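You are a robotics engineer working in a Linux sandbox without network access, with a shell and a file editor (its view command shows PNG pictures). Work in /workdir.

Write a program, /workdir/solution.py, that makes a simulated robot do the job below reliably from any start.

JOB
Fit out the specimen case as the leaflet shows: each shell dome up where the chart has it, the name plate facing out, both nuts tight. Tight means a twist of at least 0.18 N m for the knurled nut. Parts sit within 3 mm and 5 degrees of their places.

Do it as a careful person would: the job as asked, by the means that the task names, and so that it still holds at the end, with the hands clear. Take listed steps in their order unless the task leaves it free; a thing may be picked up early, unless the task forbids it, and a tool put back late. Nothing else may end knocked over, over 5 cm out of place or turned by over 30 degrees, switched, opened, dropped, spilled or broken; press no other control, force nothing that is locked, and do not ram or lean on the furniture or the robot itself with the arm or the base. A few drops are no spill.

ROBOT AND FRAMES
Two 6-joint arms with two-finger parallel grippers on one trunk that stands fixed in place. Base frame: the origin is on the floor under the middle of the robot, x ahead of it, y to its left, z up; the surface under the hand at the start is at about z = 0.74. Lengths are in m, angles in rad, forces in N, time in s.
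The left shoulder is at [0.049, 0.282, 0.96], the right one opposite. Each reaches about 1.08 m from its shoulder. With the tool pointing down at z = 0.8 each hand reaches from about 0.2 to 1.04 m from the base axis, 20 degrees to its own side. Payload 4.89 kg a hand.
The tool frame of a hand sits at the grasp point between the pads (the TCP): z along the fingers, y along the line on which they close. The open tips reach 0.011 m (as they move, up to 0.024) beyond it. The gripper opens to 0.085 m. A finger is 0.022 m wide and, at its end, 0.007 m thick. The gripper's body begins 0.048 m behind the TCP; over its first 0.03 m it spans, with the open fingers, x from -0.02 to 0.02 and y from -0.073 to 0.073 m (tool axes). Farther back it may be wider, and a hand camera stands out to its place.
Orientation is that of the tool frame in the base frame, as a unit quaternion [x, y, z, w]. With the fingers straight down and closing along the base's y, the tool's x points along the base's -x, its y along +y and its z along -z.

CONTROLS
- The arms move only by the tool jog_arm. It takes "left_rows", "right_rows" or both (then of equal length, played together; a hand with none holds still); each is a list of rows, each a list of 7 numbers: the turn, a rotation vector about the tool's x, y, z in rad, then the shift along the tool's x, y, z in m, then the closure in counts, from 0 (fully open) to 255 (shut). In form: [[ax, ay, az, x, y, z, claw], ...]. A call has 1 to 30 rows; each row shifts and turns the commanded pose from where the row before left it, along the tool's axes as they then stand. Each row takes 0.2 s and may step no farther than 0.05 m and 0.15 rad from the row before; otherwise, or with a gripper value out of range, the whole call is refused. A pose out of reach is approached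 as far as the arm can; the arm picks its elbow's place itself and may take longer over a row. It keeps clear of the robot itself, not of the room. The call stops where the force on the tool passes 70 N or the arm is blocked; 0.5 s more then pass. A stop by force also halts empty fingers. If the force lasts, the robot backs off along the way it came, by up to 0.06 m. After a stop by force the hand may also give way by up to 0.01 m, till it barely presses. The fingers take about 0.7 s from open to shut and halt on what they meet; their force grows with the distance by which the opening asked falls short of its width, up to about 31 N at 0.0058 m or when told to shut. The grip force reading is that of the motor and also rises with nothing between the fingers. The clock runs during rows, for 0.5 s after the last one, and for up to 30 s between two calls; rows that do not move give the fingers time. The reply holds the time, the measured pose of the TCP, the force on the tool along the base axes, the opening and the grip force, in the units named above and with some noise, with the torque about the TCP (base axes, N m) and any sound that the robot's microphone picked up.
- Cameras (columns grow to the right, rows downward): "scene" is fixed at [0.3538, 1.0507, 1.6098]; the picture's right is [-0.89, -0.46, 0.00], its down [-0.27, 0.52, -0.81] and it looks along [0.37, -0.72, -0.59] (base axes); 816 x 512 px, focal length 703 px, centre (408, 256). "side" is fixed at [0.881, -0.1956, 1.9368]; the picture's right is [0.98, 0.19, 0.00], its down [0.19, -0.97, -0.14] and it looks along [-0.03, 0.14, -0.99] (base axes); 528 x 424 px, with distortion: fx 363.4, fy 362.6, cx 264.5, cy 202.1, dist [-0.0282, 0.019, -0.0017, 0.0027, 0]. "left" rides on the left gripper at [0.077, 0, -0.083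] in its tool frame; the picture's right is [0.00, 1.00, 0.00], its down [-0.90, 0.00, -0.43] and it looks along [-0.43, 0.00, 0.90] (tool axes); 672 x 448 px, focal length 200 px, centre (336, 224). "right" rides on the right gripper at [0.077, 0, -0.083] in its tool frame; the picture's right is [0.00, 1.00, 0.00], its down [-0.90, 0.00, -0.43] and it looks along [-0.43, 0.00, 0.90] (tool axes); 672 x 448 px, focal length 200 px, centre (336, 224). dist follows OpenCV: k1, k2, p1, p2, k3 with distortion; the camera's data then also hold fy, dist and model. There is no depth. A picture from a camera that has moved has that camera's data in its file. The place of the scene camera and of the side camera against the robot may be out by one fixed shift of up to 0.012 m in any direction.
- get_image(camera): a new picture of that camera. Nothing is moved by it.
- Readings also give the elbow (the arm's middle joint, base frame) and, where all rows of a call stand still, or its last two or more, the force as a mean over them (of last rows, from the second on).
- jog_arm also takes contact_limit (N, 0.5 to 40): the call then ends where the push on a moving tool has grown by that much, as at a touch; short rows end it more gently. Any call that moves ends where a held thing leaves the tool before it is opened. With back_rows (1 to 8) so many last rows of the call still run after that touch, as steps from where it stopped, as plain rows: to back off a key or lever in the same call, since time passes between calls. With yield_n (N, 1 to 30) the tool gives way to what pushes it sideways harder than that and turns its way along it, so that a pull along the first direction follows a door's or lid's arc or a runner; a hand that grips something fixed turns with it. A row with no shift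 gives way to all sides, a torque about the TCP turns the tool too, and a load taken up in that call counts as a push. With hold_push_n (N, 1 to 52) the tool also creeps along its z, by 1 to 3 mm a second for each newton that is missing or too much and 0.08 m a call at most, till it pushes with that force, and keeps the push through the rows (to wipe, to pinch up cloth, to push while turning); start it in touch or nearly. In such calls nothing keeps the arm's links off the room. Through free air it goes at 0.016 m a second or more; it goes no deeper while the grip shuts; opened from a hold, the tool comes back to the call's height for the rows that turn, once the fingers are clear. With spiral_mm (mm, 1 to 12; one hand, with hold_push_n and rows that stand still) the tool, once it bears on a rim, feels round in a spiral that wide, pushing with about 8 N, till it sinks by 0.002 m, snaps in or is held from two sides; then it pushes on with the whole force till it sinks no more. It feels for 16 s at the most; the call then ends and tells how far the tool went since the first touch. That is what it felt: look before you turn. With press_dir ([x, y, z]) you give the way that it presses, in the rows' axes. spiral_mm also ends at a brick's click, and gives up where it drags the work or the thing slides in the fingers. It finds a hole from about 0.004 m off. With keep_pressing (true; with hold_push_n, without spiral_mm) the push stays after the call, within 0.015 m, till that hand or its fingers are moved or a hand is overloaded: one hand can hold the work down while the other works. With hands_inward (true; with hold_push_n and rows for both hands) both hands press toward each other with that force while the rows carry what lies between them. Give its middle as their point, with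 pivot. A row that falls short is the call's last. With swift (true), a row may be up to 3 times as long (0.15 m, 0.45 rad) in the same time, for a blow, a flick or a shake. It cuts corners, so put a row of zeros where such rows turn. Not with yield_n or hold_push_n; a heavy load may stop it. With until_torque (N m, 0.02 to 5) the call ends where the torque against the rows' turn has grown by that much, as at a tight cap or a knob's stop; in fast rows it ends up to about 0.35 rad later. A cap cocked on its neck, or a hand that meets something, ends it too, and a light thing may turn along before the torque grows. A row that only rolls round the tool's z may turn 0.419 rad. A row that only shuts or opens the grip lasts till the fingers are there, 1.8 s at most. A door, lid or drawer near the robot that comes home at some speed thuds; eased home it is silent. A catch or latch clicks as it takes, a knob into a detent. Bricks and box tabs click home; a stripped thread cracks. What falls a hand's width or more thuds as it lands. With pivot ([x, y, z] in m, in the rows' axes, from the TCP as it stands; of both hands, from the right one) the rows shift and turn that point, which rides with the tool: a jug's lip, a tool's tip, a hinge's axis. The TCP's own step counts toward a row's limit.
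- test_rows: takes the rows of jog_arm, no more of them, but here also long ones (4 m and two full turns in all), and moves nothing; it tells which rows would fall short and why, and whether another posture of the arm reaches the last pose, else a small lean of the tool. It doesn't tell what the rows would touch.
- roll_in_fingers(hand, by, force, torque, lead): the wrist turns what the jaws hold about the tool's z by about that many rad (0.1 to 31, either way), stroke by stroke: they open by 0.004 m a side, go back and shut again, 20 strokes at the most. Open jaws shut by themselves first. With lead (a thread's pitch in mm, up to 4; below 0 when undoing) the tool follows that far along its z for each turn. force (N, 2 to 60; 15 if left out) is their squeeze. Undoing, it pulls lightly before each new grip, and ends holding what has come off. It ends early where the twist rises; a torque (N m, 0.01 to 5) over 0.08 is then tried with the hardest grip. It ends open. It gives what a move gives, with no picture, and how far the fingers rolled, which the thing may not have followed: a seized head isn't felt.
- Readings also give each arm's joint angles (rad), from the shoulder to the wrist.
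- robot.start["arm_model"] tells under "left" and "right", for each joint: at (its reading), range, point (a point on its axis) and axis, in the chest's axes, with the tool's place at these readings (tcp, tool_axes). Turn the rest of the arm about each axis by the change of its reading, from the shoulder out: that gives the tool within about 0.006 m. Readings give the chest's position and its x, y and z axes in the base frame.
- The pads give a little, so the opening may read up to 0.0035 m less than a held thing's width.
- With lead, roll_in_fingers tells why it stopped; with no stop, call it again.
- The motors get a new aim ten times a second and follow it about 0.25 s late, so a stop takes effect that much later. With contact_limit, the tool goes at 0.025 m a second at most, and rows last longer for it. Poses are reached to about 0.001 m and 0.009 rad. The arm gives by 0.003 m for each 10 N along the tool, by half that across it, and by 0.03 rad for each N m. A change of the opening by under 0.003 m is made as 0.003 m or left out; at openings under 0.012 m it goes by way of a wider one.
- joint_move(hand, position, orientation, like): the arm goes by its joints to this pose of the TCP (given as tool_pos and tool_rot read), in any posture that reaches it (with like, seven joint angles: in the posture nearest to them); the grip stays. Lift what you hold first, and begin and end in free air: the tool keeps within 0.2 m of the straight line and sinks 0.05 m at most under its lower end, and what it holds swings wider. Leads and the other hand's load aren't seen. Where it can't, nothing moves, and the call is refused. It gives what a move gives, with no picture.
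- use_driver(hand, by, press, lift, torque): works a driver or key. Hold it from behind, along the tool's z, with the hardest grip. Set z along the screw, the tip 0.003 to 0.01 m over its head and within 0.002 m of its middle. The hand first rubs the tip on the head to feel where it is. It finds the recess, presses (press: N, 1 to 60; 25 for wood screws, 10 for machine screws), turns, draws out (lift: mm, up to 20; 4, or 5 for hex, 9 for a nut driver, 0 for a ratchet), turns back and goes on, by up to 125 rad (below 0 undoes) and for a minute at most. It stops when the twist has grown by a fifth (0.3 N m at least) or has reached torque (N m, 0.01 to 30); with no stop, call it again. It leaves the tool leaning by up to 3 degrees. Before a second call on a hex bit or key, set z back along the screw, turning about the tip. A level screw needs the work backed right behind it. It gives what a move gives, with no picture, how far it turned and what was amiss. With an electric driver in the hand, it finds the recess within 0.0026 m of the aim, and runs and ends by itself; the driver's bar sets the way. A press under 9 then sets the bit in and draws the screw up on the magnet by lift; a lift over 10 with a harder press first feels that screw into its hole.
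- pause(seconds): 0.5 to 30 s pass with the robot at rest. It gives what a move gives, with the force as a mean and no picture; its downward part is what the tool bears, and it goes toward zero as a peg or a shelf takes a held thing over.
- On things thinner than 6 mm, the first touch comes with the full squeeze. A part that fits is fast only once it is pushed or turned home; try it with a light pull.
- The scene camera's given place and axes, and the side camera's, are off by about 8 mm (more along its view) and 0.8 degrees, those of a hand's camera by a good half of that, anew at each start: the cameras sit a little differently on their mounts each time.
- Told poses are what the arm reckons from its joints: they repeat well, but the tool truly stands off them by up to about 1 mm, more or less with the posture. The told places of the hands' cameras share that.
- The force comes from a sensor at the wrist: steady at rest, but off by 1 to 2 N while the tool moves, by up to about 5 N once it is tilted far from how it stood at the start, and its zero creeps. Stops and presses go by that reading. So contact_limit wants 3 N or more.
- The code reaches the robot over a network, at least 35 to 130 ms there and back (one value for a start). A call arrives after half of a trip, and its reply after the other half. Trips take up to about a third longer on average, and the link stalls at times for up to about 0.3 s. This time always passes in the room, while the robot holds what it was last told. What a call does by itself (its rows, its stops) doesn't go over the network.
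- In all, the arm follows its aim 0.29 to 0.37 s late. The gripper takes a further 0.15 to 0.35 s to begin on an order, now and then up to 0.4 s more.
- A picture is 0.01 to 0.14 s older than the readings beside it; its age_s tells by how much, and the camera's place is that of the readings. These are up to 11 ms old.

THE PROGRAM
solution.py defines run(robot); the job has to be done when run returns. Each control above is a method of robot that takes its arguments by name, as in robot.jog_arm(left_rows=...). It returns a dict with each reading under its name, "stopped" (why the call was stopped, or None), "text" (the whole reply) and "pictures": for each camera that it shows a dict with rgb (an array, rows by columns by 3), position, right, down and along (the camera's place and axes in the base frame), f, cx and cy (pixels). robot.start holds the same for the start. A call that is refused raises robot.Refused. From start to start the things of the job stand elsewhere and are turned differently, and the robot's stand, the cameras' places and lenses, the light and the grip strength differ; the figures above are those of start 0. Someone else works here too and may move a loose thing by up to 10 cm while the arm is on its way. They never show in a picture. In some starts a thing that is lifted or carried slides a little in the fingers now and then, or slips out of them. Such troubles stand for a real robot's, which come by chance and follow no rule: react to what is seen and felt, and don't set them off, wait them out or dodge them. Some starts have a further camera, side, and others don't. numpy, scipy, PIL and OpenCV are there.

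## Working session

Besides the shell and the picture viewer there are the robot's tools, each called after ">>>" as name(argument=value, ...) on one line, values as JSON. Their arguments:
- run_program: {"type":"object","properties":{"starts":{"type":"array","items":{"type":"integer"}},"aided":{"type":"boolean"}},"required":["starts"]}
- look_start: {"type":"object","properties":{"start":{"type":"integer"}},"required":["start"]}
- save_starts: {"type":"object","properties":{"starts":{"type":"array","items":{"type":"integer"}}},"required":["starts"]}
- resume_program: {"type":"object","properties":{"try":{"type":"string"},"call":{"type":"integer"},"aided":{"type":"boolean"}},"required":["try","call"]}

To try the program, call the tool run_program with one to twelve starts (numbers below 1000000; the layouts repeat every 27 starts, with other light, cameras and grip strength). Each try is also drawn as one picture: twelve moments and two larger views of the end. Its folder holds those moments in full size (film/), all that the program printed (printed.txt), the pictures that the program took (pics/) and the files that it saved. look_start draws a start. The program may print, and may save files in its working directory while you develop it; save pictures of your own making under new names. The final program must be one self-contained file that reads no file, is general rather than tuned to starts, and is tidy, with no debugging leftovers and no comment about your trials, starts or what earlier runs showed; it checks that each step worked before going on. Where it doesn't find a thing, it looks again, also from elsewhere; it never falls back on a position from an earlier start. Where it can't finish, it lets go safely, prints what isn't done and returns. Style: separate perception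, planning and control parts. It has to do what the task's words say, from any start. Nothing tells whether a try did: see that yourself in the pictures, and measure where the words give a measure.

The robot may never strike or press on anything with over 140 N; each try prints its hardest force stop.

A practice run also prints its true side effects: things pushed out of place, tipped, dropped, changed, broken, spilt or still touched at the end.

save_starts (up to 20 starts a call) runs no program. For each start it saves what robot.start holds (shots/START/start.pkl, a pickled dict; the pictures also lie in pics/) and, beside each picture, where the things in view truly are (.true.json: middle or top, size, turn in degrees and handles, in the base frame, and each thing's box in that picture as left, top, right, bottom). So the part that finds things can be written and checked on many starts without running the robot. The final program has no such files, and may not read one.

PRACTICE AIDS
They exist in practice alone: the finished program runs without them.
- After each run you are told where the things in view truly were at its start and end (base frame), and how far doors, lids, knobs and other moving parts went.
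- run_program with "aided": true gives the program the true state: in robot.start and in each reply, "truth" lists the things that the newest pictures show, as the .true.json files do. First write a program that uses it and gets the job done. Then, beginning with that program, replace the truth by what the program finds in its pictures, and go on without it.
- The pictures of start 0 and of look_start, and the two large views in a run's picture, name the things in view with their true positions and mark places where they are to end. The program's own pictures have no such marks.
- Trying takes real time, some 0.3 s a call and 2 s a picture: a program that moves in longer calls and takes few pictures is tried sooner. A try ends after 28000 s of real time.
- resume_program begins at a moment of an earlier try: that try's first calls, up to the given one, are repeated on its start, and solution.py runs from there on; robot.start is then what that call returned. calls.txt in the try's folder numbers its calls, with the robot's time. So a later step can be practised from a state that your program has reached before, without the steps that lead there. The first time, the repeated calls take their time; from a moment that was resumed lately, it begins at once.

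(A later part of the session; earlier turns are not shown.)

```bash
cd /workdir/dev; cat src/d_shells.py src/e_plan.py src/f_ctl.py
```

```text
# ---- Shells and nuts.


def appearance(colours):
    return np.stack([colours.mean(axis=-1), redness(colours), yellowness(colours)], axis=-1)


def disc(inner, outer, step):
    half = int(outer / step)
    radius = np.hypot(*np.mgrid[-half:half + 1, -half:half + 1]) * step
    kernel = ((radius >= inner) & (radius <= outer)).astype(np.float32)
    return kernel / kernel.sum()


def mean_over(image, kernel):
    return cv2.filter2D(image.astype(np.float32), -1, kernel, borderType=cv2.BORDER_CONSTANT)


def colour_match(looks, shell):
    """Near 1 where the colour is the shell's, allowing for shade and for paler or deeper tints."""
    colour = np.array(shell.colour)
    spread = np.array([0.16, 0.04, 0.04]) + np.array([0.2, 0.2, 0.2]) * abs(colour) + 0.08 * np.hypot(*colour[1:])
    return np.exp(-0.25 * (((looks - colour) / spread) ** 2).sum(axis=-1))


def bare_table(looks):
    return (abs(looks[..., 0] + 0.1) < 0.35) & (abs(looks[..., 1]) < 0.06) & (abs(looks[..., 2] - 0.02) < 0.09)


def find_shells(views, shells, blank):
    """Rough places and scores of the shells that lie on the table, by name."""
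    grid = Grid((0.56, -0.7), (1.12, 0.7), 2 * MM)
    core, halo = disc(0, 10 * MM, grid.step), disc(28 * MM, 35 * MM, grid.step)
    points = grid.points(TABLE + 8 * MM)
    scores, count = np.zeros((len(shells), *points.shape[:2])), 0.4
    for view in views:
        colours, valid = top_down(view, grid, TABLE + 8 * MM)
        valid &= ~hidden_behind(points.reshape(-1, 3), view.pose[:3, 3], blank, -3 * MM).reshape(valid.shape)
        looks = appearance(np.log(mean_over(np.exp(colours), core).clip(1e-3)))
        alone = mean_over(bare_table(appearance(cv2.blur(colours, (3, 3)))) & valid, halo)
        alone /= np.maximum(mean_over(valid, halo), 0.4)
        weight = (mean_over(valid, core) > 0.95) * np.minimum(1, 0.3 / np.linalg.norm(points - view.pose[:3, 3], axis=2))
        scores += [weight * alone * ndimage.maximum_filter(colour_match(looks, shell), 3) for shell in shells]
        count = count + weight
    scores = ndimage.gaussian_filter(scores / count, (0, 2, 2))
    best = scores.max(axis=0)
    cells = np.argwhere((best == ndimage.maximum_filter(best, 25)) & (best > 0.08))
    table = ndimage.maximum_filter(scores, (1, 7, 7))[:, cells[:, 0], cells[:, 1]]
    return {shells[k].name: (flat(*grid.place(*cells[j]), 0, TABLE), table[k, j])
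            for k, j in zip(*linear_sum_assignment(-table)) if table[k, j] > 0.08}


def shell_pattern(shell):
    colour = np.array(shell.colour) * (0.5, 1, 1)

    def tint(colours):
        looks = appearance(cv2.GaussianBlur(colours, (0, 0), 1.0)) * (0.5, 1, 1)
        along = looks @ colour / (colour @ colour)
        across = np.linalg.norm(looks - along[..., None] * colour, axis=-1) / np.linalg.norm(colour)
        return 0.5 * (along - 0.7 * across)

    outline = shell.outline()
    tangents = np.roll(outline, -1, axis=0) - np.roll(outline, 1, axis=0)
    return Pattern(0.3 * shell.height * MM, [np.c_[outline, tangents]], tint,
                   [shell.outline(scale, 120) for scale in (0.6, 0.7, 0.8, 0.87, 0.94)],
                   [shell.outline(scale, 120) for scale in (1.06, 1.13, 1.2)])


def locate_piece(view, piece, rough, radius):
    """The pose of a piece that lies within that radius of the rough one, and the score of the match."""
    pattern, ground = NUT_PATTERN if piece in NUTS else shell_pattern(piece), rough[2, 3]
    period = 360 / piece.arms if piece.arms else 180 if piece.oblong else 1
    grid = Grid.around(rough, radius + 32 * MM, 1.2 * MM)
    pose, _ = slide_pattern(pattern, [view], grid, np.arange(0, period, 8) * DEG, ground=ground)
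    yaws = yaw_of(pose) + np.arange(-6, 6.1, 1.5) * DEG if period > 1 else [0]
    return slide_pattern(pattern, [view], Grid.around(pose, 36 * MM, 0.5 * MM), yaws, ground=ground)


NUT_PATTERN = Pattern(
    NUT_HEIGHT, [top_edges(NUT, np.eye(4), NUT_HEIGHT)], yellowness,
    [ring((0, 0, 0), radius * MM, 40)[0][:, :2] for radius in (6, 8, 10, 12)],
    [ring((0, 0, 0), radius * MM, 60)[0][:, :2] for radius in (22, 26)])


def find_nuts(views, blank):
    """Rough places of what looks like a nut on the table, the likeliest first."""
    grid, blank, places = Grid((0.58, -0.85), (1.08, 0.45), 1.5 * MM), list(blank), []
    for _ in range(4):
        pose, score = slide_pattern(NUT_PATTERN, views, grid, [0], blank)
        if score < 0.5:
            break
        places.append(pose)
        blank.append(Body(NUTS[0].bulk, pose))
    return places


def holder_shows(views, case_pose):
    """Whether the foot of the brass holder lies before the wall at -y of that pose."""
    holder = np.array([(x, -84, 3) for x in range(-24, 25, 2)]) * MM
    beside = np.array([(s * x, -84, 3) for x in range(50, 76, 2) for s in (1, -1)]) * MM
    votes = []
    for view in views:
        eye = apply(inverse(case_pose), view.pose[:3, 3])
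        pixels = [view.project(apply(case_pose, points)) for points in (holder, beside)]
        if eye[1] < -0.085 and min(view.sees(p).mean() for p in pixels) > 0.9:
            tints = [np.median(yellowness(np.log(np.maximum(view.sample(p[None]), 0) + 8))) for p in pixels]
            votes.append(tints[0] - tints[1])
    return bool(votes) and np.median(votes) > 0.25


# ======================================================================================
# Planning
# ======================================================================================

SIDES = {"left": 1, "right": -1}
TOOL_DOWN = np.diag([-1.0, 1.0, -1.0])
OPEN = 0.085
CLEAR_Z = TABLE + 0.09
CARRY_Z = TABLE + STUD_TOP + 0.01
CAMERA_BACK = CAMERA_MOUNT[0, 3]


def tool_pose(x, y, z, yaw=0.0, lean=0.0):
    """Fingers down. At yaw 0 they close along y and the camera is on the robot's side; a lean points them ahead."""
    return rigid(turn(yaw * UP) @ turn((0, -lean, 0)) @ TOOL_DOWN, (x, y, z))


def tool_yaw(pose):
    return np.arctan2(-pose[0, 1], pose[1, 1])


def shoulder(side):
    return np.array([0.06, 0.42 * SIDES[side], 0.96])


def within_reach(side, pose):
    """Whether the upper arm and the forearm together span the way to the wrist, and the wrist can roll so far."""
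    wrist = pose[:3, 3] - 0.242 * pose[:3, 2] - shoulder(side)
    bearing = np.arctan2(wrist[1], wrist[0]) + SIDES[side] * np.arcsin(0.134 / max(np.hypot(*wrist[:2]), 0.14))
    outward, sideways = turn(bearing * UP).T[:2]
    offset = np.cross(pose[:3, 2], sideways)
    span = wrist - 0.1 * offset / np.linalg.norm(offset)
    return np.hypot(span @ outward, span[2]) < 0.804 and abs(tool_yaw(pose) - bearing) < 165 * DEG


def pulled_in(side, pose):
    """The pose, moved toward the shoulder as far as reach demands."""
    inward = np.r_[shoulder(side)[:2] - pose[:2, 3], 0]
    for share in np.arange(0, 0.5, 0.002):
        if within_reach(side, shifted(pose, share * inward)):
            return shifted(pose, share * inward)
    return pose


def look_pose(side, place, height, yaw=0.0, lean=0.0):
    """The camera about that high over the place."""
    x, y = place[:2, 3] + CAMERA_BACK * np.array([np.cos(yaw), np.sin(yaw)])
    return pulled_in(side, tool_pose(x, y, TABLE + height + CAMERA_MOUNT[2, 3], yaw, lean))


def grip_at(x, y, z, yaw, lean, gap):
    """The tool in a thing's frame, with the lowest edge of its fingertips at that height."""
    tips = tool_pose(x, y, z + FINGER_HALF_WIDTH * abs(np.sin(lean)), yaw, lean)
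    return shifted(tips, -tip_reach(gap) * tips[:3, 2])


def squared(pose, yaw=-90 * DEG):
    """The pose of a thing that looks the same from both ends, taken the way round that is nearer to the yaw."""
    return pose if abs(wrap(yaw_of(pose) - yaw)) <= 90 * DEG else pose @ flat(0, 0, np.pi)


def first_in_reach(side, grips, poses, lift=0.02):
    """The first grip with which the hand reaches the thing in all these poses, and a little above them."""
    for grip in grips:
        if all(within_reach(side, raised(pose @ grip, height)) for pose in poses for height in (0, lift)):
            return grip
    return None


LEANS = np.arange(0, 36, 3) * DEG


def knob_grips():
    """For a squared lid."""
    return [grip_at(0, 0, 7 * MM, 90 * DEG, lean, 22 * MM) for lean in LEANS]


def wall_grips():
    """For the near wall of a squared case, left of its middle."""
    return [grip_at(x * MM, -74 * MM, 22 * MM, 0, lean, 11 * MM) for lean in LEANS for x in (-52, -72)]


def lid_parking(case_start, case_now):
    """A place for the lid behind the case, on the ground that the case has left free."""
    start, now = squared(case_start), squared(case_now)
    corners = np.array([(x, -0.078, 0) for x in (-0.182, 0.182)])
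    for share in np.arange(0.5, 1.001, 0.02):
        place = flat(*((1 - share) * now[:2, 3] + share * start[:2, 3]),
                     (1 - share) * yaw_of(now) + share * yaw_of(start), TABLE)
        if apply(inverse(now) @ place, corners)[:, 1].min() > 0.1:
            break
    return place


def clearance(points, bodies):
    """The level distance of each point from the nearest of the bodies."""
    least = np.full(len(points), np.inf)
    for body in bodies:
        local, (low, high) = apply(inverse(body.pose), points)[:, :2], body.shape.boxes[0, :, :2]
        least = np.minimum(least, np.linalg.norm(local - np.clip(local, low, high), axis=1))
    return least


def reaches_upright(side, place):
    return all(within_reach(side, tool_pose(*place[:2, 3], TABLE + z)) for z in (0.02, 0.1))


def bearing_of(side, place):
    x, y = place[:2, 3] - shoulder(side)[:2]
    return np.arctan2(y, x)


def least_lean(side, place):
    """How far the hand must lean to reach the place."""
    for lean in np.arange(0, 43, 3) * DEG:
        pose = flat(*place[:2, 3], 0, TABLE) @ grip_at(0.008 * (lean > 0), 0, 0, bearing_of(side, place), lean, 0.04)
        if reaches_upright(side, place) or lean and all(within_reach(side, raised(pose, z)) for z in (0, 0.04)):
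            return lean
    return np.inf


DIAGONAL = 41 * DEG


def closing_yaws(piece):
    """The tool's yaws against a piece with which the fingers hold it firmly."""
    if piece.arms:
        return np.pi / 2 + np.arange(piece.arms) * np.pi / piece.arms
    return np.arange(0, 1 if piece.oblong else 180, 15) * DEG


def release_height(shell):
    """Where the open fingers would be too wide for the cell, only their thin ends go into it."""
    return DIVIDER_HEIGHT - 5.5 * MM if shell.oblong and shell.width > 31 else 0.0


def piece_grip(side, piece, pose, obstacles, yaws=None):
    """The tool's pose for taking a piece with the fingertips on the ground, and the width between the fingers."""
    lean = least_lean(side, pose)
    if lean:
        yaws = bearing_of(side, pose) + np.array([0, -15, 15]) * DEG
    elif yaws is None:
        yaws = yaw_of(pose) + closing_yaws(piece)
    outline = apply(pose, np.c_[piece.outline(), np.zeros(60)])
    options = []
    for yaw in wrap(yaws, np.pi):
        frame = flat(*pose[:2, 3], yaw, pose[2, 3])
        low, high = np.quantile(apply(inverse(frame), outline)[:, 1], (0, 1))
        grip = frame @ grip_at(0.005 * (lean > 0), (low + high) / 2, 0, 0, lean, high - low)
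        fingers = [(x, y, 0) for x in (-0.011, 0.011) for y in (low - 0.02, high + 0.02)]
        room = min(clearance(apply(frame, fingers), obstacles).min(), 0.01)
        options.append((room - 0.001 * abs(yaw) - (not within_reach(side, raised(grip, 0.04))), grip, high - low))
    return max(options, key=lambda option: option[0])[1:]


def tool_for(place, in_hand, yaw):
    """The tool, turned to that yaw or its opposite, such that what it holds is at the place."""
    pose = rigid(turn(wrap(yaw, np.pi) * UP) @ TOOL_DOWN)
    return shifted(pose, place[:3, 3] - (pose @ in_hand)[:3, 3])


def steering_grip(shell, pose, cell):
    """The fingertips astride the dome of a shell, and clear of the walls of its cell."""
    gap, off = 0.5 * shell.width * MM, inverse(cell) @ pose
    yaw = yaw_of(off) if shell.oblong else np.pi / 2 * (abs(off[0, 3]) > abs(off[1, 3]))
    corners = apply(flat(0, 0, yaw), [(s * x, gap / 2 + y, 0) for x, y in ((0.011, 0.007), (0.007, 0.0135)) for s in (1, -1)])
    play = CELL_HALF - 1.5 * MM - abs(corners[:, :2]).max(axis=0)
    tips = cell @ flat(*np.clip(off[:2, 3], -play, play), yaw)
    return flat(*tips[:2, 3], wrap(yaw_of(tips), np.pi), tips[2, 3]) @ grip_at(0, 0, 0.8 * shell.height * MM, 0, 0, gap), gap


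def free_spot(sides, near, obstacles):
    """A clear place on the table that these hands reach upright."""
    points = Grid((0.66, -0.6), (0.9, 0.55), 0.01).points(TABLE).reshape(-1, 3)
    merit = np.minimum(clearance(points, obstacles), 0.06) - 0.03 * np.linalg.norm(points - near[:3, 3], axis=1)
    for point in points[np.argsort(-merit)]:
        if all(reaches_upright(side, rigid(position=point + (0.02, 0, 0))) for side in sides):
            return rigid(position=point)
    return None


def spiral(pose, radius, sink):
    """A way that rubs round the pose in widening turns, sinks meanwhile, and ends in the middle."""
    shares = np.sqrt(np.arange(1, 41) / 40)
    turns = [(radius * k * np.cos(6 * np.pi * k), radius * k * np.sin(6 * np.pi * k), -sink * k * k) for k in shares]
    return [shifted(pose, shift) for shift in turns] + [raised(pose, -sink)]


def between(start, end, share):
    """A pose on the way; the yaw goes the plain way, never round the back."""
    yaws = tool_yaw(start), tool_yaw(end)
    first, last = (turn(-yaw * UP) @ pose[:3, :3] for yaw, pose in zip(yaws, (start, end)))
    rotation = turn((yaws[0] + share * (yaws[1] - yaws[0])) * UP) @ first @ turn(share * turn_vector(first.T @ last))
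    return rigid(rotation, start[:3, 3] + share * (end[:3, 3] - start[:3, 3]))


def way_through(poses, step):
    """The poses, with more between them, so that no step is longer than the rows of a jog may be."""
    way = [poses[0]]
    for start, end in zip(poses, poses[1:]):
        angle = abs(tool_yaw(end) - tool_yaw(start)) + np.arccos(np.clip(start[:3, 2] @ end[:3, 2], -1, 1))
        count = int(max(np.linalg.norm(end[:3, 3] - start[:3, 3]) / step, angle / min(0.14, 4 * step))) + 1
        way += [between(start, end, (k + 1) / count) for k in range(count)]
    return way


def over_the_top(side, start, end, z=CLEAR_Z):
    """Up, across above all that stands on the table, and down to the end."""
    rise = [pulled_in(side, at_height(start, max(z, start[2, 3])))]
    if start[2, 3] < z and distance(start, rise[0]) > 0:
        rise.insert(0, pulled_in(side, raised(start, 0.02)))
    return rise + [pulled_in(side, at_height(end, max(z, end[2, 3]))), end]


def in_place(piece, pose, place):
    return distance(pose, place) < 2.2 * MM and (not piece.oblong or abs(wrap(yaw_of(inverse(place) @ pose), np.pi)) < 4 * DEG)


def levelled(pose):
    return flat(pose[0, 3], pose[1, 3], yaw_of(pose), pose[2, 3])


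# ======================================================================================
# Control
# ======================================================================================


class Trouble(Exception):
    """A step didn't work."""


class Hand:
    """One arm with its gripper and camera. Jogs are relative, so the commanded pose is tracked in `aim`."""

    DEAD_BAND = np.array([0.0007] * 3 + [0.006] * 3)

    def __init__(self, robot, side):
        self.robot, self.side, self.camera = robot, side, Camera()
        self.random = np.random.default_rng(0)
        self._read(robot.start)
        self.aim, self.opening = self.pose, self.gap

    def _read(self, reply):
        rotation = Rotation.from_quat(reply[f"{self.side}_tool_rot"]).as_matrix()
        self.pose = rigid(rotation, reply[f"{self.side}_tool_pos"])
        self.gap = reply[f"{self.side}_finger_gap"]
        self.force = np.array(reply[f"{self.side}_ft_force"])

    def offset_from(self, pose):
        """The measured pose less the given one: three shifts and three turns, in the base's axes."""
        return np.r_[self.pose[:3, 3] - pose[:3, 3], turn_vector(self.pose[:3, :3] @ pose[:3, :3].T)]

    def _mend_aim(self, offset):
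        self.aim = rigid(turn(offset[3:]) @ self.aim[:3, :3], self.aim[:3, 3] + offset[:3])

    def _jog(self, way, **options):
        """Plays a way that begins at the aim. Returns why it was stopped, or None."""
        claw = int(np.clip(round((0.0853 - self.opening) / 0.000333), 0, 255))
        steps = [inverse(start) @ end for start, end in zip(way, way[1:])]
        rows = [[*map(float, turn_vector(step[:3, :3])), *map(float, step[:3, 3]), claw] for step in steps]
        reply = self.robot.jog_arm(**{f"{self.side}_rows": rows}, **options)
        self._read(reply)
        self.aim = way[-1]
        if reply["stopped"]:
            passed = way_through(way, 0.0005)
            self.aim = min(passed, key=lambda pose: np.linalg.norm(self.offset_from(pose) * (1, 1, 1, .1, .1, .1)))
        offset = self.offset_from(self.aim)
        self._mend_aim(offset - np.clip(offset, -self.DEAD_BAND, self.DEAD_BAND))
        return reply["stopped"]

    def move(self, *poses, step=0.04, **options):
        """Goes through the poses in straight lines. Returns why it was stopped, or None."""
        way = way_through([self.aim, *poses], step)[1:]
        for first in range(0, len(way), 28):
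            stopped = self._jog([self.aim] + way[first:first + 28], **options)
            if stopped:
                return stopped
        return None

    def go(self, *poses, step=0.04):
        """A move through free air, which nothing should stop."""
        stopped = self.move(*poses, step=step)
        if stopped:
            raise Trouble(f"the {self.side} hand was stopped: {stopped}")

    def travel(self, pose, z=CLEAR_Z, step=0.04):
        self.go(*over_the_top(self.side, self.aim, pose, z), step=step)

    def carry(self, pose, in_hand, step=0.02):
        """Travels with the underside of what it holds above all that stands on the table."""
        self.travel(pose, CARRY_Z - (pose @ in_hand)[2, 3] + pose[2, 3], step)
        self.check_hold()

    def touch(self, pose, limit=4.0, step=0.0025):
        """Feels its way toward the pose. Returns how far short of it the hand ended."""
        stopped = self.move(pose, step=step, contact_limit=limit)
        return float(np.linalg.norm(self.offset_from(pose)[:3])) if stopped else 0.0

    def settle(self, pose, shift=0.3 * MM, angle=0.005):
        """Comes closer to the pose than the arm's smallest step, by approaching anew in each way that reads off."""
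        outward = np.r_[pose[:2, 3] - shoulder(self.side)[:2], 0]
        outward /= np.linalg.norm(outward)
        ways = np.array([[*outward, 0, 0, 0], [*np.cross(UP, outward), 0, 0, 0], [0, 0, 0, *UP]])
        self.go(pose)
        for attempt in range(24):
            errors = ways @ self.offset_from(pose)
            off = abs(errors) > np.array([shift, shift, angle]) * (1 + attempt / 24)
            if not off.any():
                return
            self._mend_aim(0.3 * (errors * off) @ ways)
            detour = self.random.uniform(1, 1.3, 3) * (-0.005, self.random.choice((-0.005, 0.005)), 0.05)
            detour = (detour * off * (1, 1, self.random.choice((-1, 1)))) @ ways
            aside = rigid(turn(detour[3:]) @ pose[:3, :3], pose[:3, 3] + detour[:3])
            self.go(aside, aside, pose)

    def set_opening(self, opening):
        self.opening = opening
        self._jog([self.aim, self.aim])

    @property
    def holding(self):
        return self.opening == 0 and self.gap > 1.5 * MM

    def grasp(self, width, slack):
        self.set_opening(0)
        if not self.holding or abs(self.gap - width) > slack:
            raise Trouble(f"the {self.side} hand missed its grip")

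    def check_hold(self):
        if not self.holding:
            raise Trouble(f"the {self.side} hand lost what it held")

    def screw(self, angle, lead, torque):
        """Turns what the jaws hold, stroke by stroke. Returns whether the twist has reached that torque."""
        reply = self.robot.roll_in_fingers(hand=self.side, by=angle, lead=lead, torque=torque)
        self._read(reply)
        self.aim, self.opening = self.pose, self.gap
        return "torque" in (reply["stopped"] or "")

    def look(self):
        picture = self.robot.get_image(camera=self.side)["pictures"][self.side]
        return View(picture, self.camera, self.pose[:3, 3], self.gap)
```

```bash
cd /workdir/dev; sed -n 1,290p src/g_job.py
```

```text
# ======================================================================================
# The job
# ======================================================================================

NEAR_TABLE = np.array([0.02, 0.02, 0.001, 0.003, 0.003, 0.1])
PLATE_IN_FINGERS = np.array([0.003, 0.001, 0.002, 0, 0.02, 0.01])
LID_IN_FINGERS = np.array([0.003, 0.003, 0.003, 0.03, 0.02, 0.03])
STRIP_IN_FINGERS = np.array([0, 0.001, 0, 0, 0, 0.01])
LID_SLIDES = steps_within((0, 6 * MM, 6 * MM, 6 * DEG, 0, 9 * DEG), (1, 7, 7, 9, 1, 37))

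NUT_TORQUE = 0.28


class Job:
    def __init__(self, robot):
        self.left, self.right = Hand(robot, "left"), Hand(robot, "right")
        self.case = self.case_start = self.work = self.lid = self.rack = None
        self.strips, self.in_rack, self.seated, self.pieces = [], [], [], {}

    # ---- Shared steps

    def park(self, hand):
        pose = tool_pose(0.56, 0.5 * SIDES[hand.side], 0.98)
        if distance(hand.aim, pose) > 0.01:
            hand.opening = OPEN
            hand.travel(pose)

    def take_turn(self, hand):
        """Gets the other hand out of the way."""
        self.park(self.left if hand is self.right else self.right)
        return hand

    def look_from(self, hand, pose):
        hand.opening = OPEN
        hand.travel(pulled_in(hand.side, pose))
        return hand.look()

    def search(self, pattern, shape, name, blank=()):
        """Looks for the case or the lid, from one place after another."""
        for x, y in ((0.82, -0.08), (0.74, -0.2), (0.8, 0.06), (0.8, -0.35)):
            view = self.look_from(self.right, tool_pose(x, y, 0.98))
            pose, score = find_pattern(pattern, [view], -90 * DEG, blank)
            note("search", name, ps(pose), score)
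            if score > 0.5:
                return Body(shape, pose, ON_TABLE), view
        raise Trouble(f"the {name} wasn't found")

    def refit(self, body, view, others=()):
        """Finds the case or the lid again, near where it was or farther off."""
        start, body.freedom = body.pose, NEAR_TABLE
        pattern, name = (CASE_PATTERN, "case") if body is self.case else (LID_PATTERN, "lid")
        for radius in (0, 0.33):
            if radius:
                yaws = yaw_of(start) + np.arange(-20, 20.1, 1.5) * DEG
                body.pose, _ = slide_pattern(pattern, [view], Grid.around(start, radius, 2 * MM), yaws,
                                             ground=start[2, 3])
            fit([body, *others], [view], (6, 4, 2.5, 1.5, 1.5))
            note("refit", name, radius, ps(body.pose), body.support, body.seen, "moved", distance(start, body.pose) / MM)
            if body.support > 0.6 and body.seen > 40:
                body.pose = at_height(levelled(body.pose), start[2, 3])
                return
        body.pose = start
        raise Trouble(f"the {name} is not where it was")

    def obstacles(self, but=None):
        return ([Body(CASE_BULK, self.case.pose), Body(LID_BULK, self.lid.pose), Body(RACK_BULK, self.rack)]
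                + [Body(piece.bulk, pose) for piece, pose in self.pieces.items() if piece is not but])

    def in_case(self, pose):
        return clearance(pose[None, :3, 3], self.obstacles()[:1])[0] == 0

    def on_ground(self, pose):
        """The level pose on what lies below this one."""
        under = [clearance(pose[None, :3, 3], [body])[0] == 0 for body in self.obstacles()[:3]]
        heights = np.array([TABLE + CASE_FLOOR, self.lid.pose[2, 3] + GLASS_TOP, TABLE + RACK_TOP])
        return at_height(levelled(pose), heights[under].max(initial=TABLE))

    # ---- Getting to know the table

    def survey(self):
        self.take_turn(self.right)
        rough, first = self.search(CASE_PATTERN, CASE, "case")
        x, y = rough.pose[:2, 3]
        stations = ((-0.11, -0.32, 0.97, 0), (-0.12, -0.05, 0.89, 0), (-0.13, -0.06, 0.92, -80), (-0.13, 0.02, 0.92, 80))
        views = [first] + [self.look_from(self.right, tool_pose(x + dx, y + dy, z, yaw * DEG))
                           for dx, dy, z, yaw in stations]
        self.case = calibrate(views, rough.pose)
        note("right camera", ms(self.right.camera), self.case.support, ps(self.case.pose))
        if self.case.support < 0.7:
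            raise Trouble("the right camera could not be calibrated")
        if not holder_shows(views, self.case.pose):
            self.case.pose = self.case.pose @ flat(0, 0, np.pi)
        self.case_start = self.case.pose

        self.lid = Body(LID, find_pattern(LID_PATTERN, views[:1], -90 * DEG, [self.case])[0], ON_TABLE)
        self.refit(self.lid, views[0])
        self.rack, score = find_pattern(RACK_PATTERN, views[:3], 0, [self.case])
        note("case", ps(self.case.pose), "rack", ps(self.rack), score)
        if score < 0.5:
            raise Trouble("the rack wasn't found")
        self.strips = ([Body(LONG_DIVIDER, self.rack @ RACK_LONG, ON_TABLE / 5)]
                       + [Body(SHORT_DIVIDER, self.rack @ pose, ON_TABLE / 5) for pose in RACK_SHORTS]
                       + [Body(PLATE, self.rack @ RACK_PLATE, ON_TABLE / 5)])
        self.in_rack = list(self.strips)
        fit(self.in_rack, views[:2], (2.5, 2, 1.5))

        self.take_turn(self.left)
        stations = ((-0.11, 0.34, 0.97, 0), (-0.12, 0.12, 0.9, 0), (-0.14, 0.12, 0.92, -80), (-0.14, 0.14, 0.92, 70))
        views = [self.look_from(self.left, tool_pose(x + dx, y + dy, z, yaw * DEG)) for dx, dy, z, yaw in stations]
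        support = calibrate(views, self.case.pose).support
        note("left camera", ms(self.left.camera), support)
        if support < 0.7:
            raise Trouble("the left camera could not be calibrated")

    # ---- The lid and the case change places, so that the hands can work upright on the case

    def grip_knob(self, target):
        """Grips the lid such that the hand can bring it to the target. Returns the lid's pose in the hand."""
        hand = self.take_turn(self.right)
        height = 0.19 + self.lid.pose[2, 3] - TABLE
        self.refit(self.lid, self.look_from(hand, look_pose("right", self.lid.pose, height)))
        grip = first_in_reach("right", knob_grips(), [self.lid.pose, target], 0.05)
        if grip is None:
            raise Trouble("the lid is out of reach")
        hand.opening = 0.04
        hand.travel(raised(self.lid.pose @ grip, 0.025), CLEAR_Z + 0.02)
        if hand.touch(self.lid.pose @ grip) > 4 * MM:
            raise Trouble("the fingers met the lid from above")
        hand.grasp(22.5 * MM, 3 * MM)
        return inverse(hand.pose) @ self.lid.pose

    def drag_case(self, target):
        hand = self.left
        start, target = squared(self.case.pose), squared(target)
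        grip = first_in_reach("left", wall_grips(), [start, target], 0.03)
        if grip is None:
            raise Trouble("the case is out of reach")
        hand.opening = 0.03
        hand.travel(raised(start @ grip, 0.03))
        if hand.touch(start @ grip) > 3 * MM:
            raise Trouble("the fingers met the wall of the case")
        hand.grasp(11 * MM, 4 * MM)
        hand.move(target @ grip, step=0.01, contact_limit=12)
        self.case.pose = at_height(levelled(hand.pose @ inverse(grip) @ inverse(start) @ self.case.pose), TABLE)
        hand.set_opening(0.03)
        hand.go(raised(hand.aim, 0.04))
        self.refit(self.case, self.look_from(hand, look_pose("left", shifted(self.case.pose, (0, 0.1, 0)), 0.2)))

    def bring_case_near(self):
        hand = self.right
        grip = inverse(self.grip_knob(self.case.pose))
        work = self.lid.pose
        hand.go(raised(work @ grip, 0.066), shifted(work @ grip, (0.02, -0.22, 0.066)), step=0.02)
        self.drag_case(work)
        self.park(self.left)
        parking = lid_parking(self.case_start, self.case.pose)
        note("work", ps(work), "case", ps(self.case.pose), "parking", ps(parking))
        hand.go(pulled_in("right", raised(parking @ grip, 0.066)), raised(parking @ grip, 0.008), step=0.02)
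        hand.check_hold()
        hand.touch(raised(parking @ grip, -0.004), 3)
        hand.set_opening(0.04)
        hand.go(raised(hand.aim, 0.03))
        self.lid.pose = parking

    def recalibrate(self, hand):
        """Finds the case at its new place, and sharpens the calibration with pictures from close by."""
        self.take_turn(hand)
        side = SIDES[hand.side]
        stations = ((0.08 * side, 0.2, 0), (0.04 * side, 0.16, -85 * side), (-0.06 * side, 0.17, 0), (0, 0.16, 85 * side))
        views = [self.look_from(hand, look_pose(hand.side, shifted(self.case.pose, (0, dy, 0)), height, yaw * DEG))
                 for dy, height, yaw in stations]
        self.refit(self.case, views[0])
        self.case.freedom = ON_TABLE
        fit([self.case], views, (4, 2.5, 1.5, 1.5), remount=True)
        note(hand.side, "camera", ms(hand.camera), self.case.support)
        if self.case.support < 0.7:
            raise Trouble(f"the {hand.side} camera could not be calibrated")

    # ---- Dividers and name plate

    def take_strip(self, strip, grip):
        hand = self.take_turn(self.right)
        if strip not in self.in_rack:
            note(self.diagnose(strip))
            raise Trouble("a part has left the rack")
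        grip_pose = strip.pose @ grip
        view = self.look_from(hand, look_pose("right", strip.pose @ flat(-0.03, 0), 0.175, tool_yaw(grip_pose)))
        fit(self.in_rack, [view], (3, 2, 1.5, 1.5))
        note("rack fit", ps(strip.pose), strip.support)
        if strip.support < 0.55:
            raise Trouble("a part is not in its place in the rack")
        grip_pose = strip.pose @ grip
        hand.opening = 0.018
        hand.travel(raised(grip_pose, 0.022))
        if hand.touch(grip_pose, step=0.004) > 2 * MM:
            raise Trouble("the fingers met a part from above")
        hand.grasp(4.5 * MM, 2 * MM)
        self.in_rack.remove(strip)
        taken = inverse(hand.pose) @ strip.pose
        hand.go(raised(hand.aim, 0.015), step=0.008)
        return taken

    def line_up(self, hand, part, in_hand, seat, tolerance, landmark=None):
        """Corrects the hand until a picture shows the part in line with the seat, a pose in the case."""
        for _ in range(4):
            hand.check_hold()
            view = hand.look()
            part.pose = view.tool @ in_hand
            if part is self.lid:
                hunt(part, view, LID_SLIDES, KNOB_MIDDLE)
            self.refit(self.case, view, [part, *self.seated])
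            if landmark:
                part.pose = part.pose @ flat(end_shift(view, part, landmark, 12 * MM) or 0, 0)
            in_hand, place = inverse(view.tool) @ part.pose, self.case.pose @ seat
            off = inverse(place) @ part.pose
            note("part", ps(off), part.support, part.seen, "grip", ps(inverse(in_hand)), "tilt", turn_vector(off[:3, :3])[:2] / DEG)
            if abs(off[:2, 3]).max() < tolerance and abs(yaw_of(off)) < tolerance / 0.12:
                break
            correction = at_height(place, 0) @ inverse(at_height(levelled(part.pose), 0))
            hand.go(correction @ view.tool)
        return in_hand

    def seat_divider(self, divider, in_hand, seat, landmark):
        """Rests the divider on the walls, which sets it level in the fingers, and then rubs it into its slots."""
        hand, rim = self.right, CASE_TOP - CASE_FLOOR
        beside = seat @ flat(0, 9 * MM)
        hand.carry(raised(self.case.pose @ beside @ inverse(in_hand), rim + 0.012), in_hand)
        divider.freedom = STRIP_IN_FINGERS
        in_hand = self.line_up(hand, divider, in_hand, beside, 1.5 * MM, landmark)
        if not hand.touch(raised(hand.aim, -0.022), 6):
            raise Trouble("a divider didn't come to rest on the walls")
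        in_hand = inverse(hand.pose) @ at_height(levelled(hand.pose @ in_hand), TABLE + CASE_TOP)
        above = raised(self.case.pose @ seat @ inverse(in_hand), rim + 0.004)
        hand.go(raised(hand.aim, 0.004), above, step=0.005)
        in_hand = self.line_up(hand, divider, in_hand, seat, 0.7 * MM, landmark)
        hand.go(raised(hand.aim, -0.0055), step=0.003)
        for _ in range(3):
            hand.go(*spiral(hand.aim, 2.2 * MM, 3 * MM))
            hand.touch(at_height(hand.aim, above[2, 3] - rim - 0.008), 8, 0.004)
            left = (hand.pose @ in_hand)[2, 3] - TABLE - CASE_FLOOR
            note("left", left / MM, "grip", ps(inverse(self.case.pose @ seat) @ hand.pose))
            if left < 4 * MM:
                hand.set_opening(0.016)
                hand.go(raised(hand.aim, 0.04))
                self.seated.append(Body(divider.shape, self.case.pose @ seat))
                return
        raise Trouble("a divider didn't go down into its slots")

    def fit_long(self):
        seat, divider = inverse(self.case.pose) @ squared(self.case.pose @ SEAT_LONG, 90 * DEG), self.strips[0]
        self.seat_divider(divider, self.take_strip(divider, grip_at(0, 0, 9 * MM, 0, 0, 5 * MM)), seat, -94 * MM)

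    def fit_short(self, number):
        seat = sorted(SEAT_SHORTS, key=lambda seat: -(self.case.pose @ seat)[1, 3])[number]
        seat, divider = inverse(self.case.pose) @ squared(self.case.pose @ seat, 0), self.strips[1 + number]
        self.seat_divider(divider, self.take_strip(divider, grip_at(17 * MM, 0, 9 * MM, 0, 0, 5 * MM)), seat, -72.5 * MM)

    def fit_plate(self):
        """Slides the plate down the wall of the case into its holder; it drops the last bit."""
        hand, plate = self.right, self.strips[5]
        in_hand = self.take_strip(plate, grip_at(0, 0, PLATE_HEIGHT - 7 * MM, 0, 0, 4 * MM))
        outside = SEAT_PLATE @ flat(0, -3 * MM)
        hand.carry(raised(self.case.pose @ outside @ inverse(in_hand), 0.036), in_hand)
        plate.freedom = PLATE_IN_FINGERS
        in_hand = self.line_up(hand, plate, in_hand, outside, 0.7 * MM)
        seat = self.case.pose @ SEAT_PLATE
        hand.touch(raised(hand.aim, -0.015), 3)
        hand.go(shifted(hand.aim, seat[:3, 1] * 3.7 * MM), step=0.002)
        for swing in (2.5, 4, 6):
            hand.touch(raised(hand.aim, -0.006), 3, 0.001)
            rubs = ((swing, 0, -0.7), (-swing, 0, -1.5), (0, 0, -2))
            hand.go(*[shifted(hand.aim, seat[:3, :3] @ rub * MM) for rub in rubs], step=0.0008)
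            hand.touch(raised(hand.aim, -0.01), 3, 0.001)
            hand.check_hold()
            note("plate", ps(inverse(seat) @ hand.pose @ in_hand), "tips", (hand.pose[2, 3] - TABLE - tip_reach(0)) / MM)
            if hand.pose[2, 3] - tip_reach(0) < TABLE + CASE_TOP + 3 * MM:
                break
        else:
            raise Trouble("the name plate didn't go into its holder")
        hand.go(raised(hand.aim, 0.001))
        hand.set_opening(0.015)
        probe = seat @ grip_at(0, 8 * MM, PLATE_HEIGHT, 0, 0, 0.015)
        hand.go(raised(hand.aim, 0.018), raised(probe, 0.022))
        short = hand.touch(raised(probe, -0.004), 5)
        hand.go(raised(hand.aim, 0.04))
        note("probe", short / MM)
        if not 1 * MM < short < 6.5 * MM:
            raise Trouble("the name plate is not down in its holder")

    # ---- Shells and nuts
```

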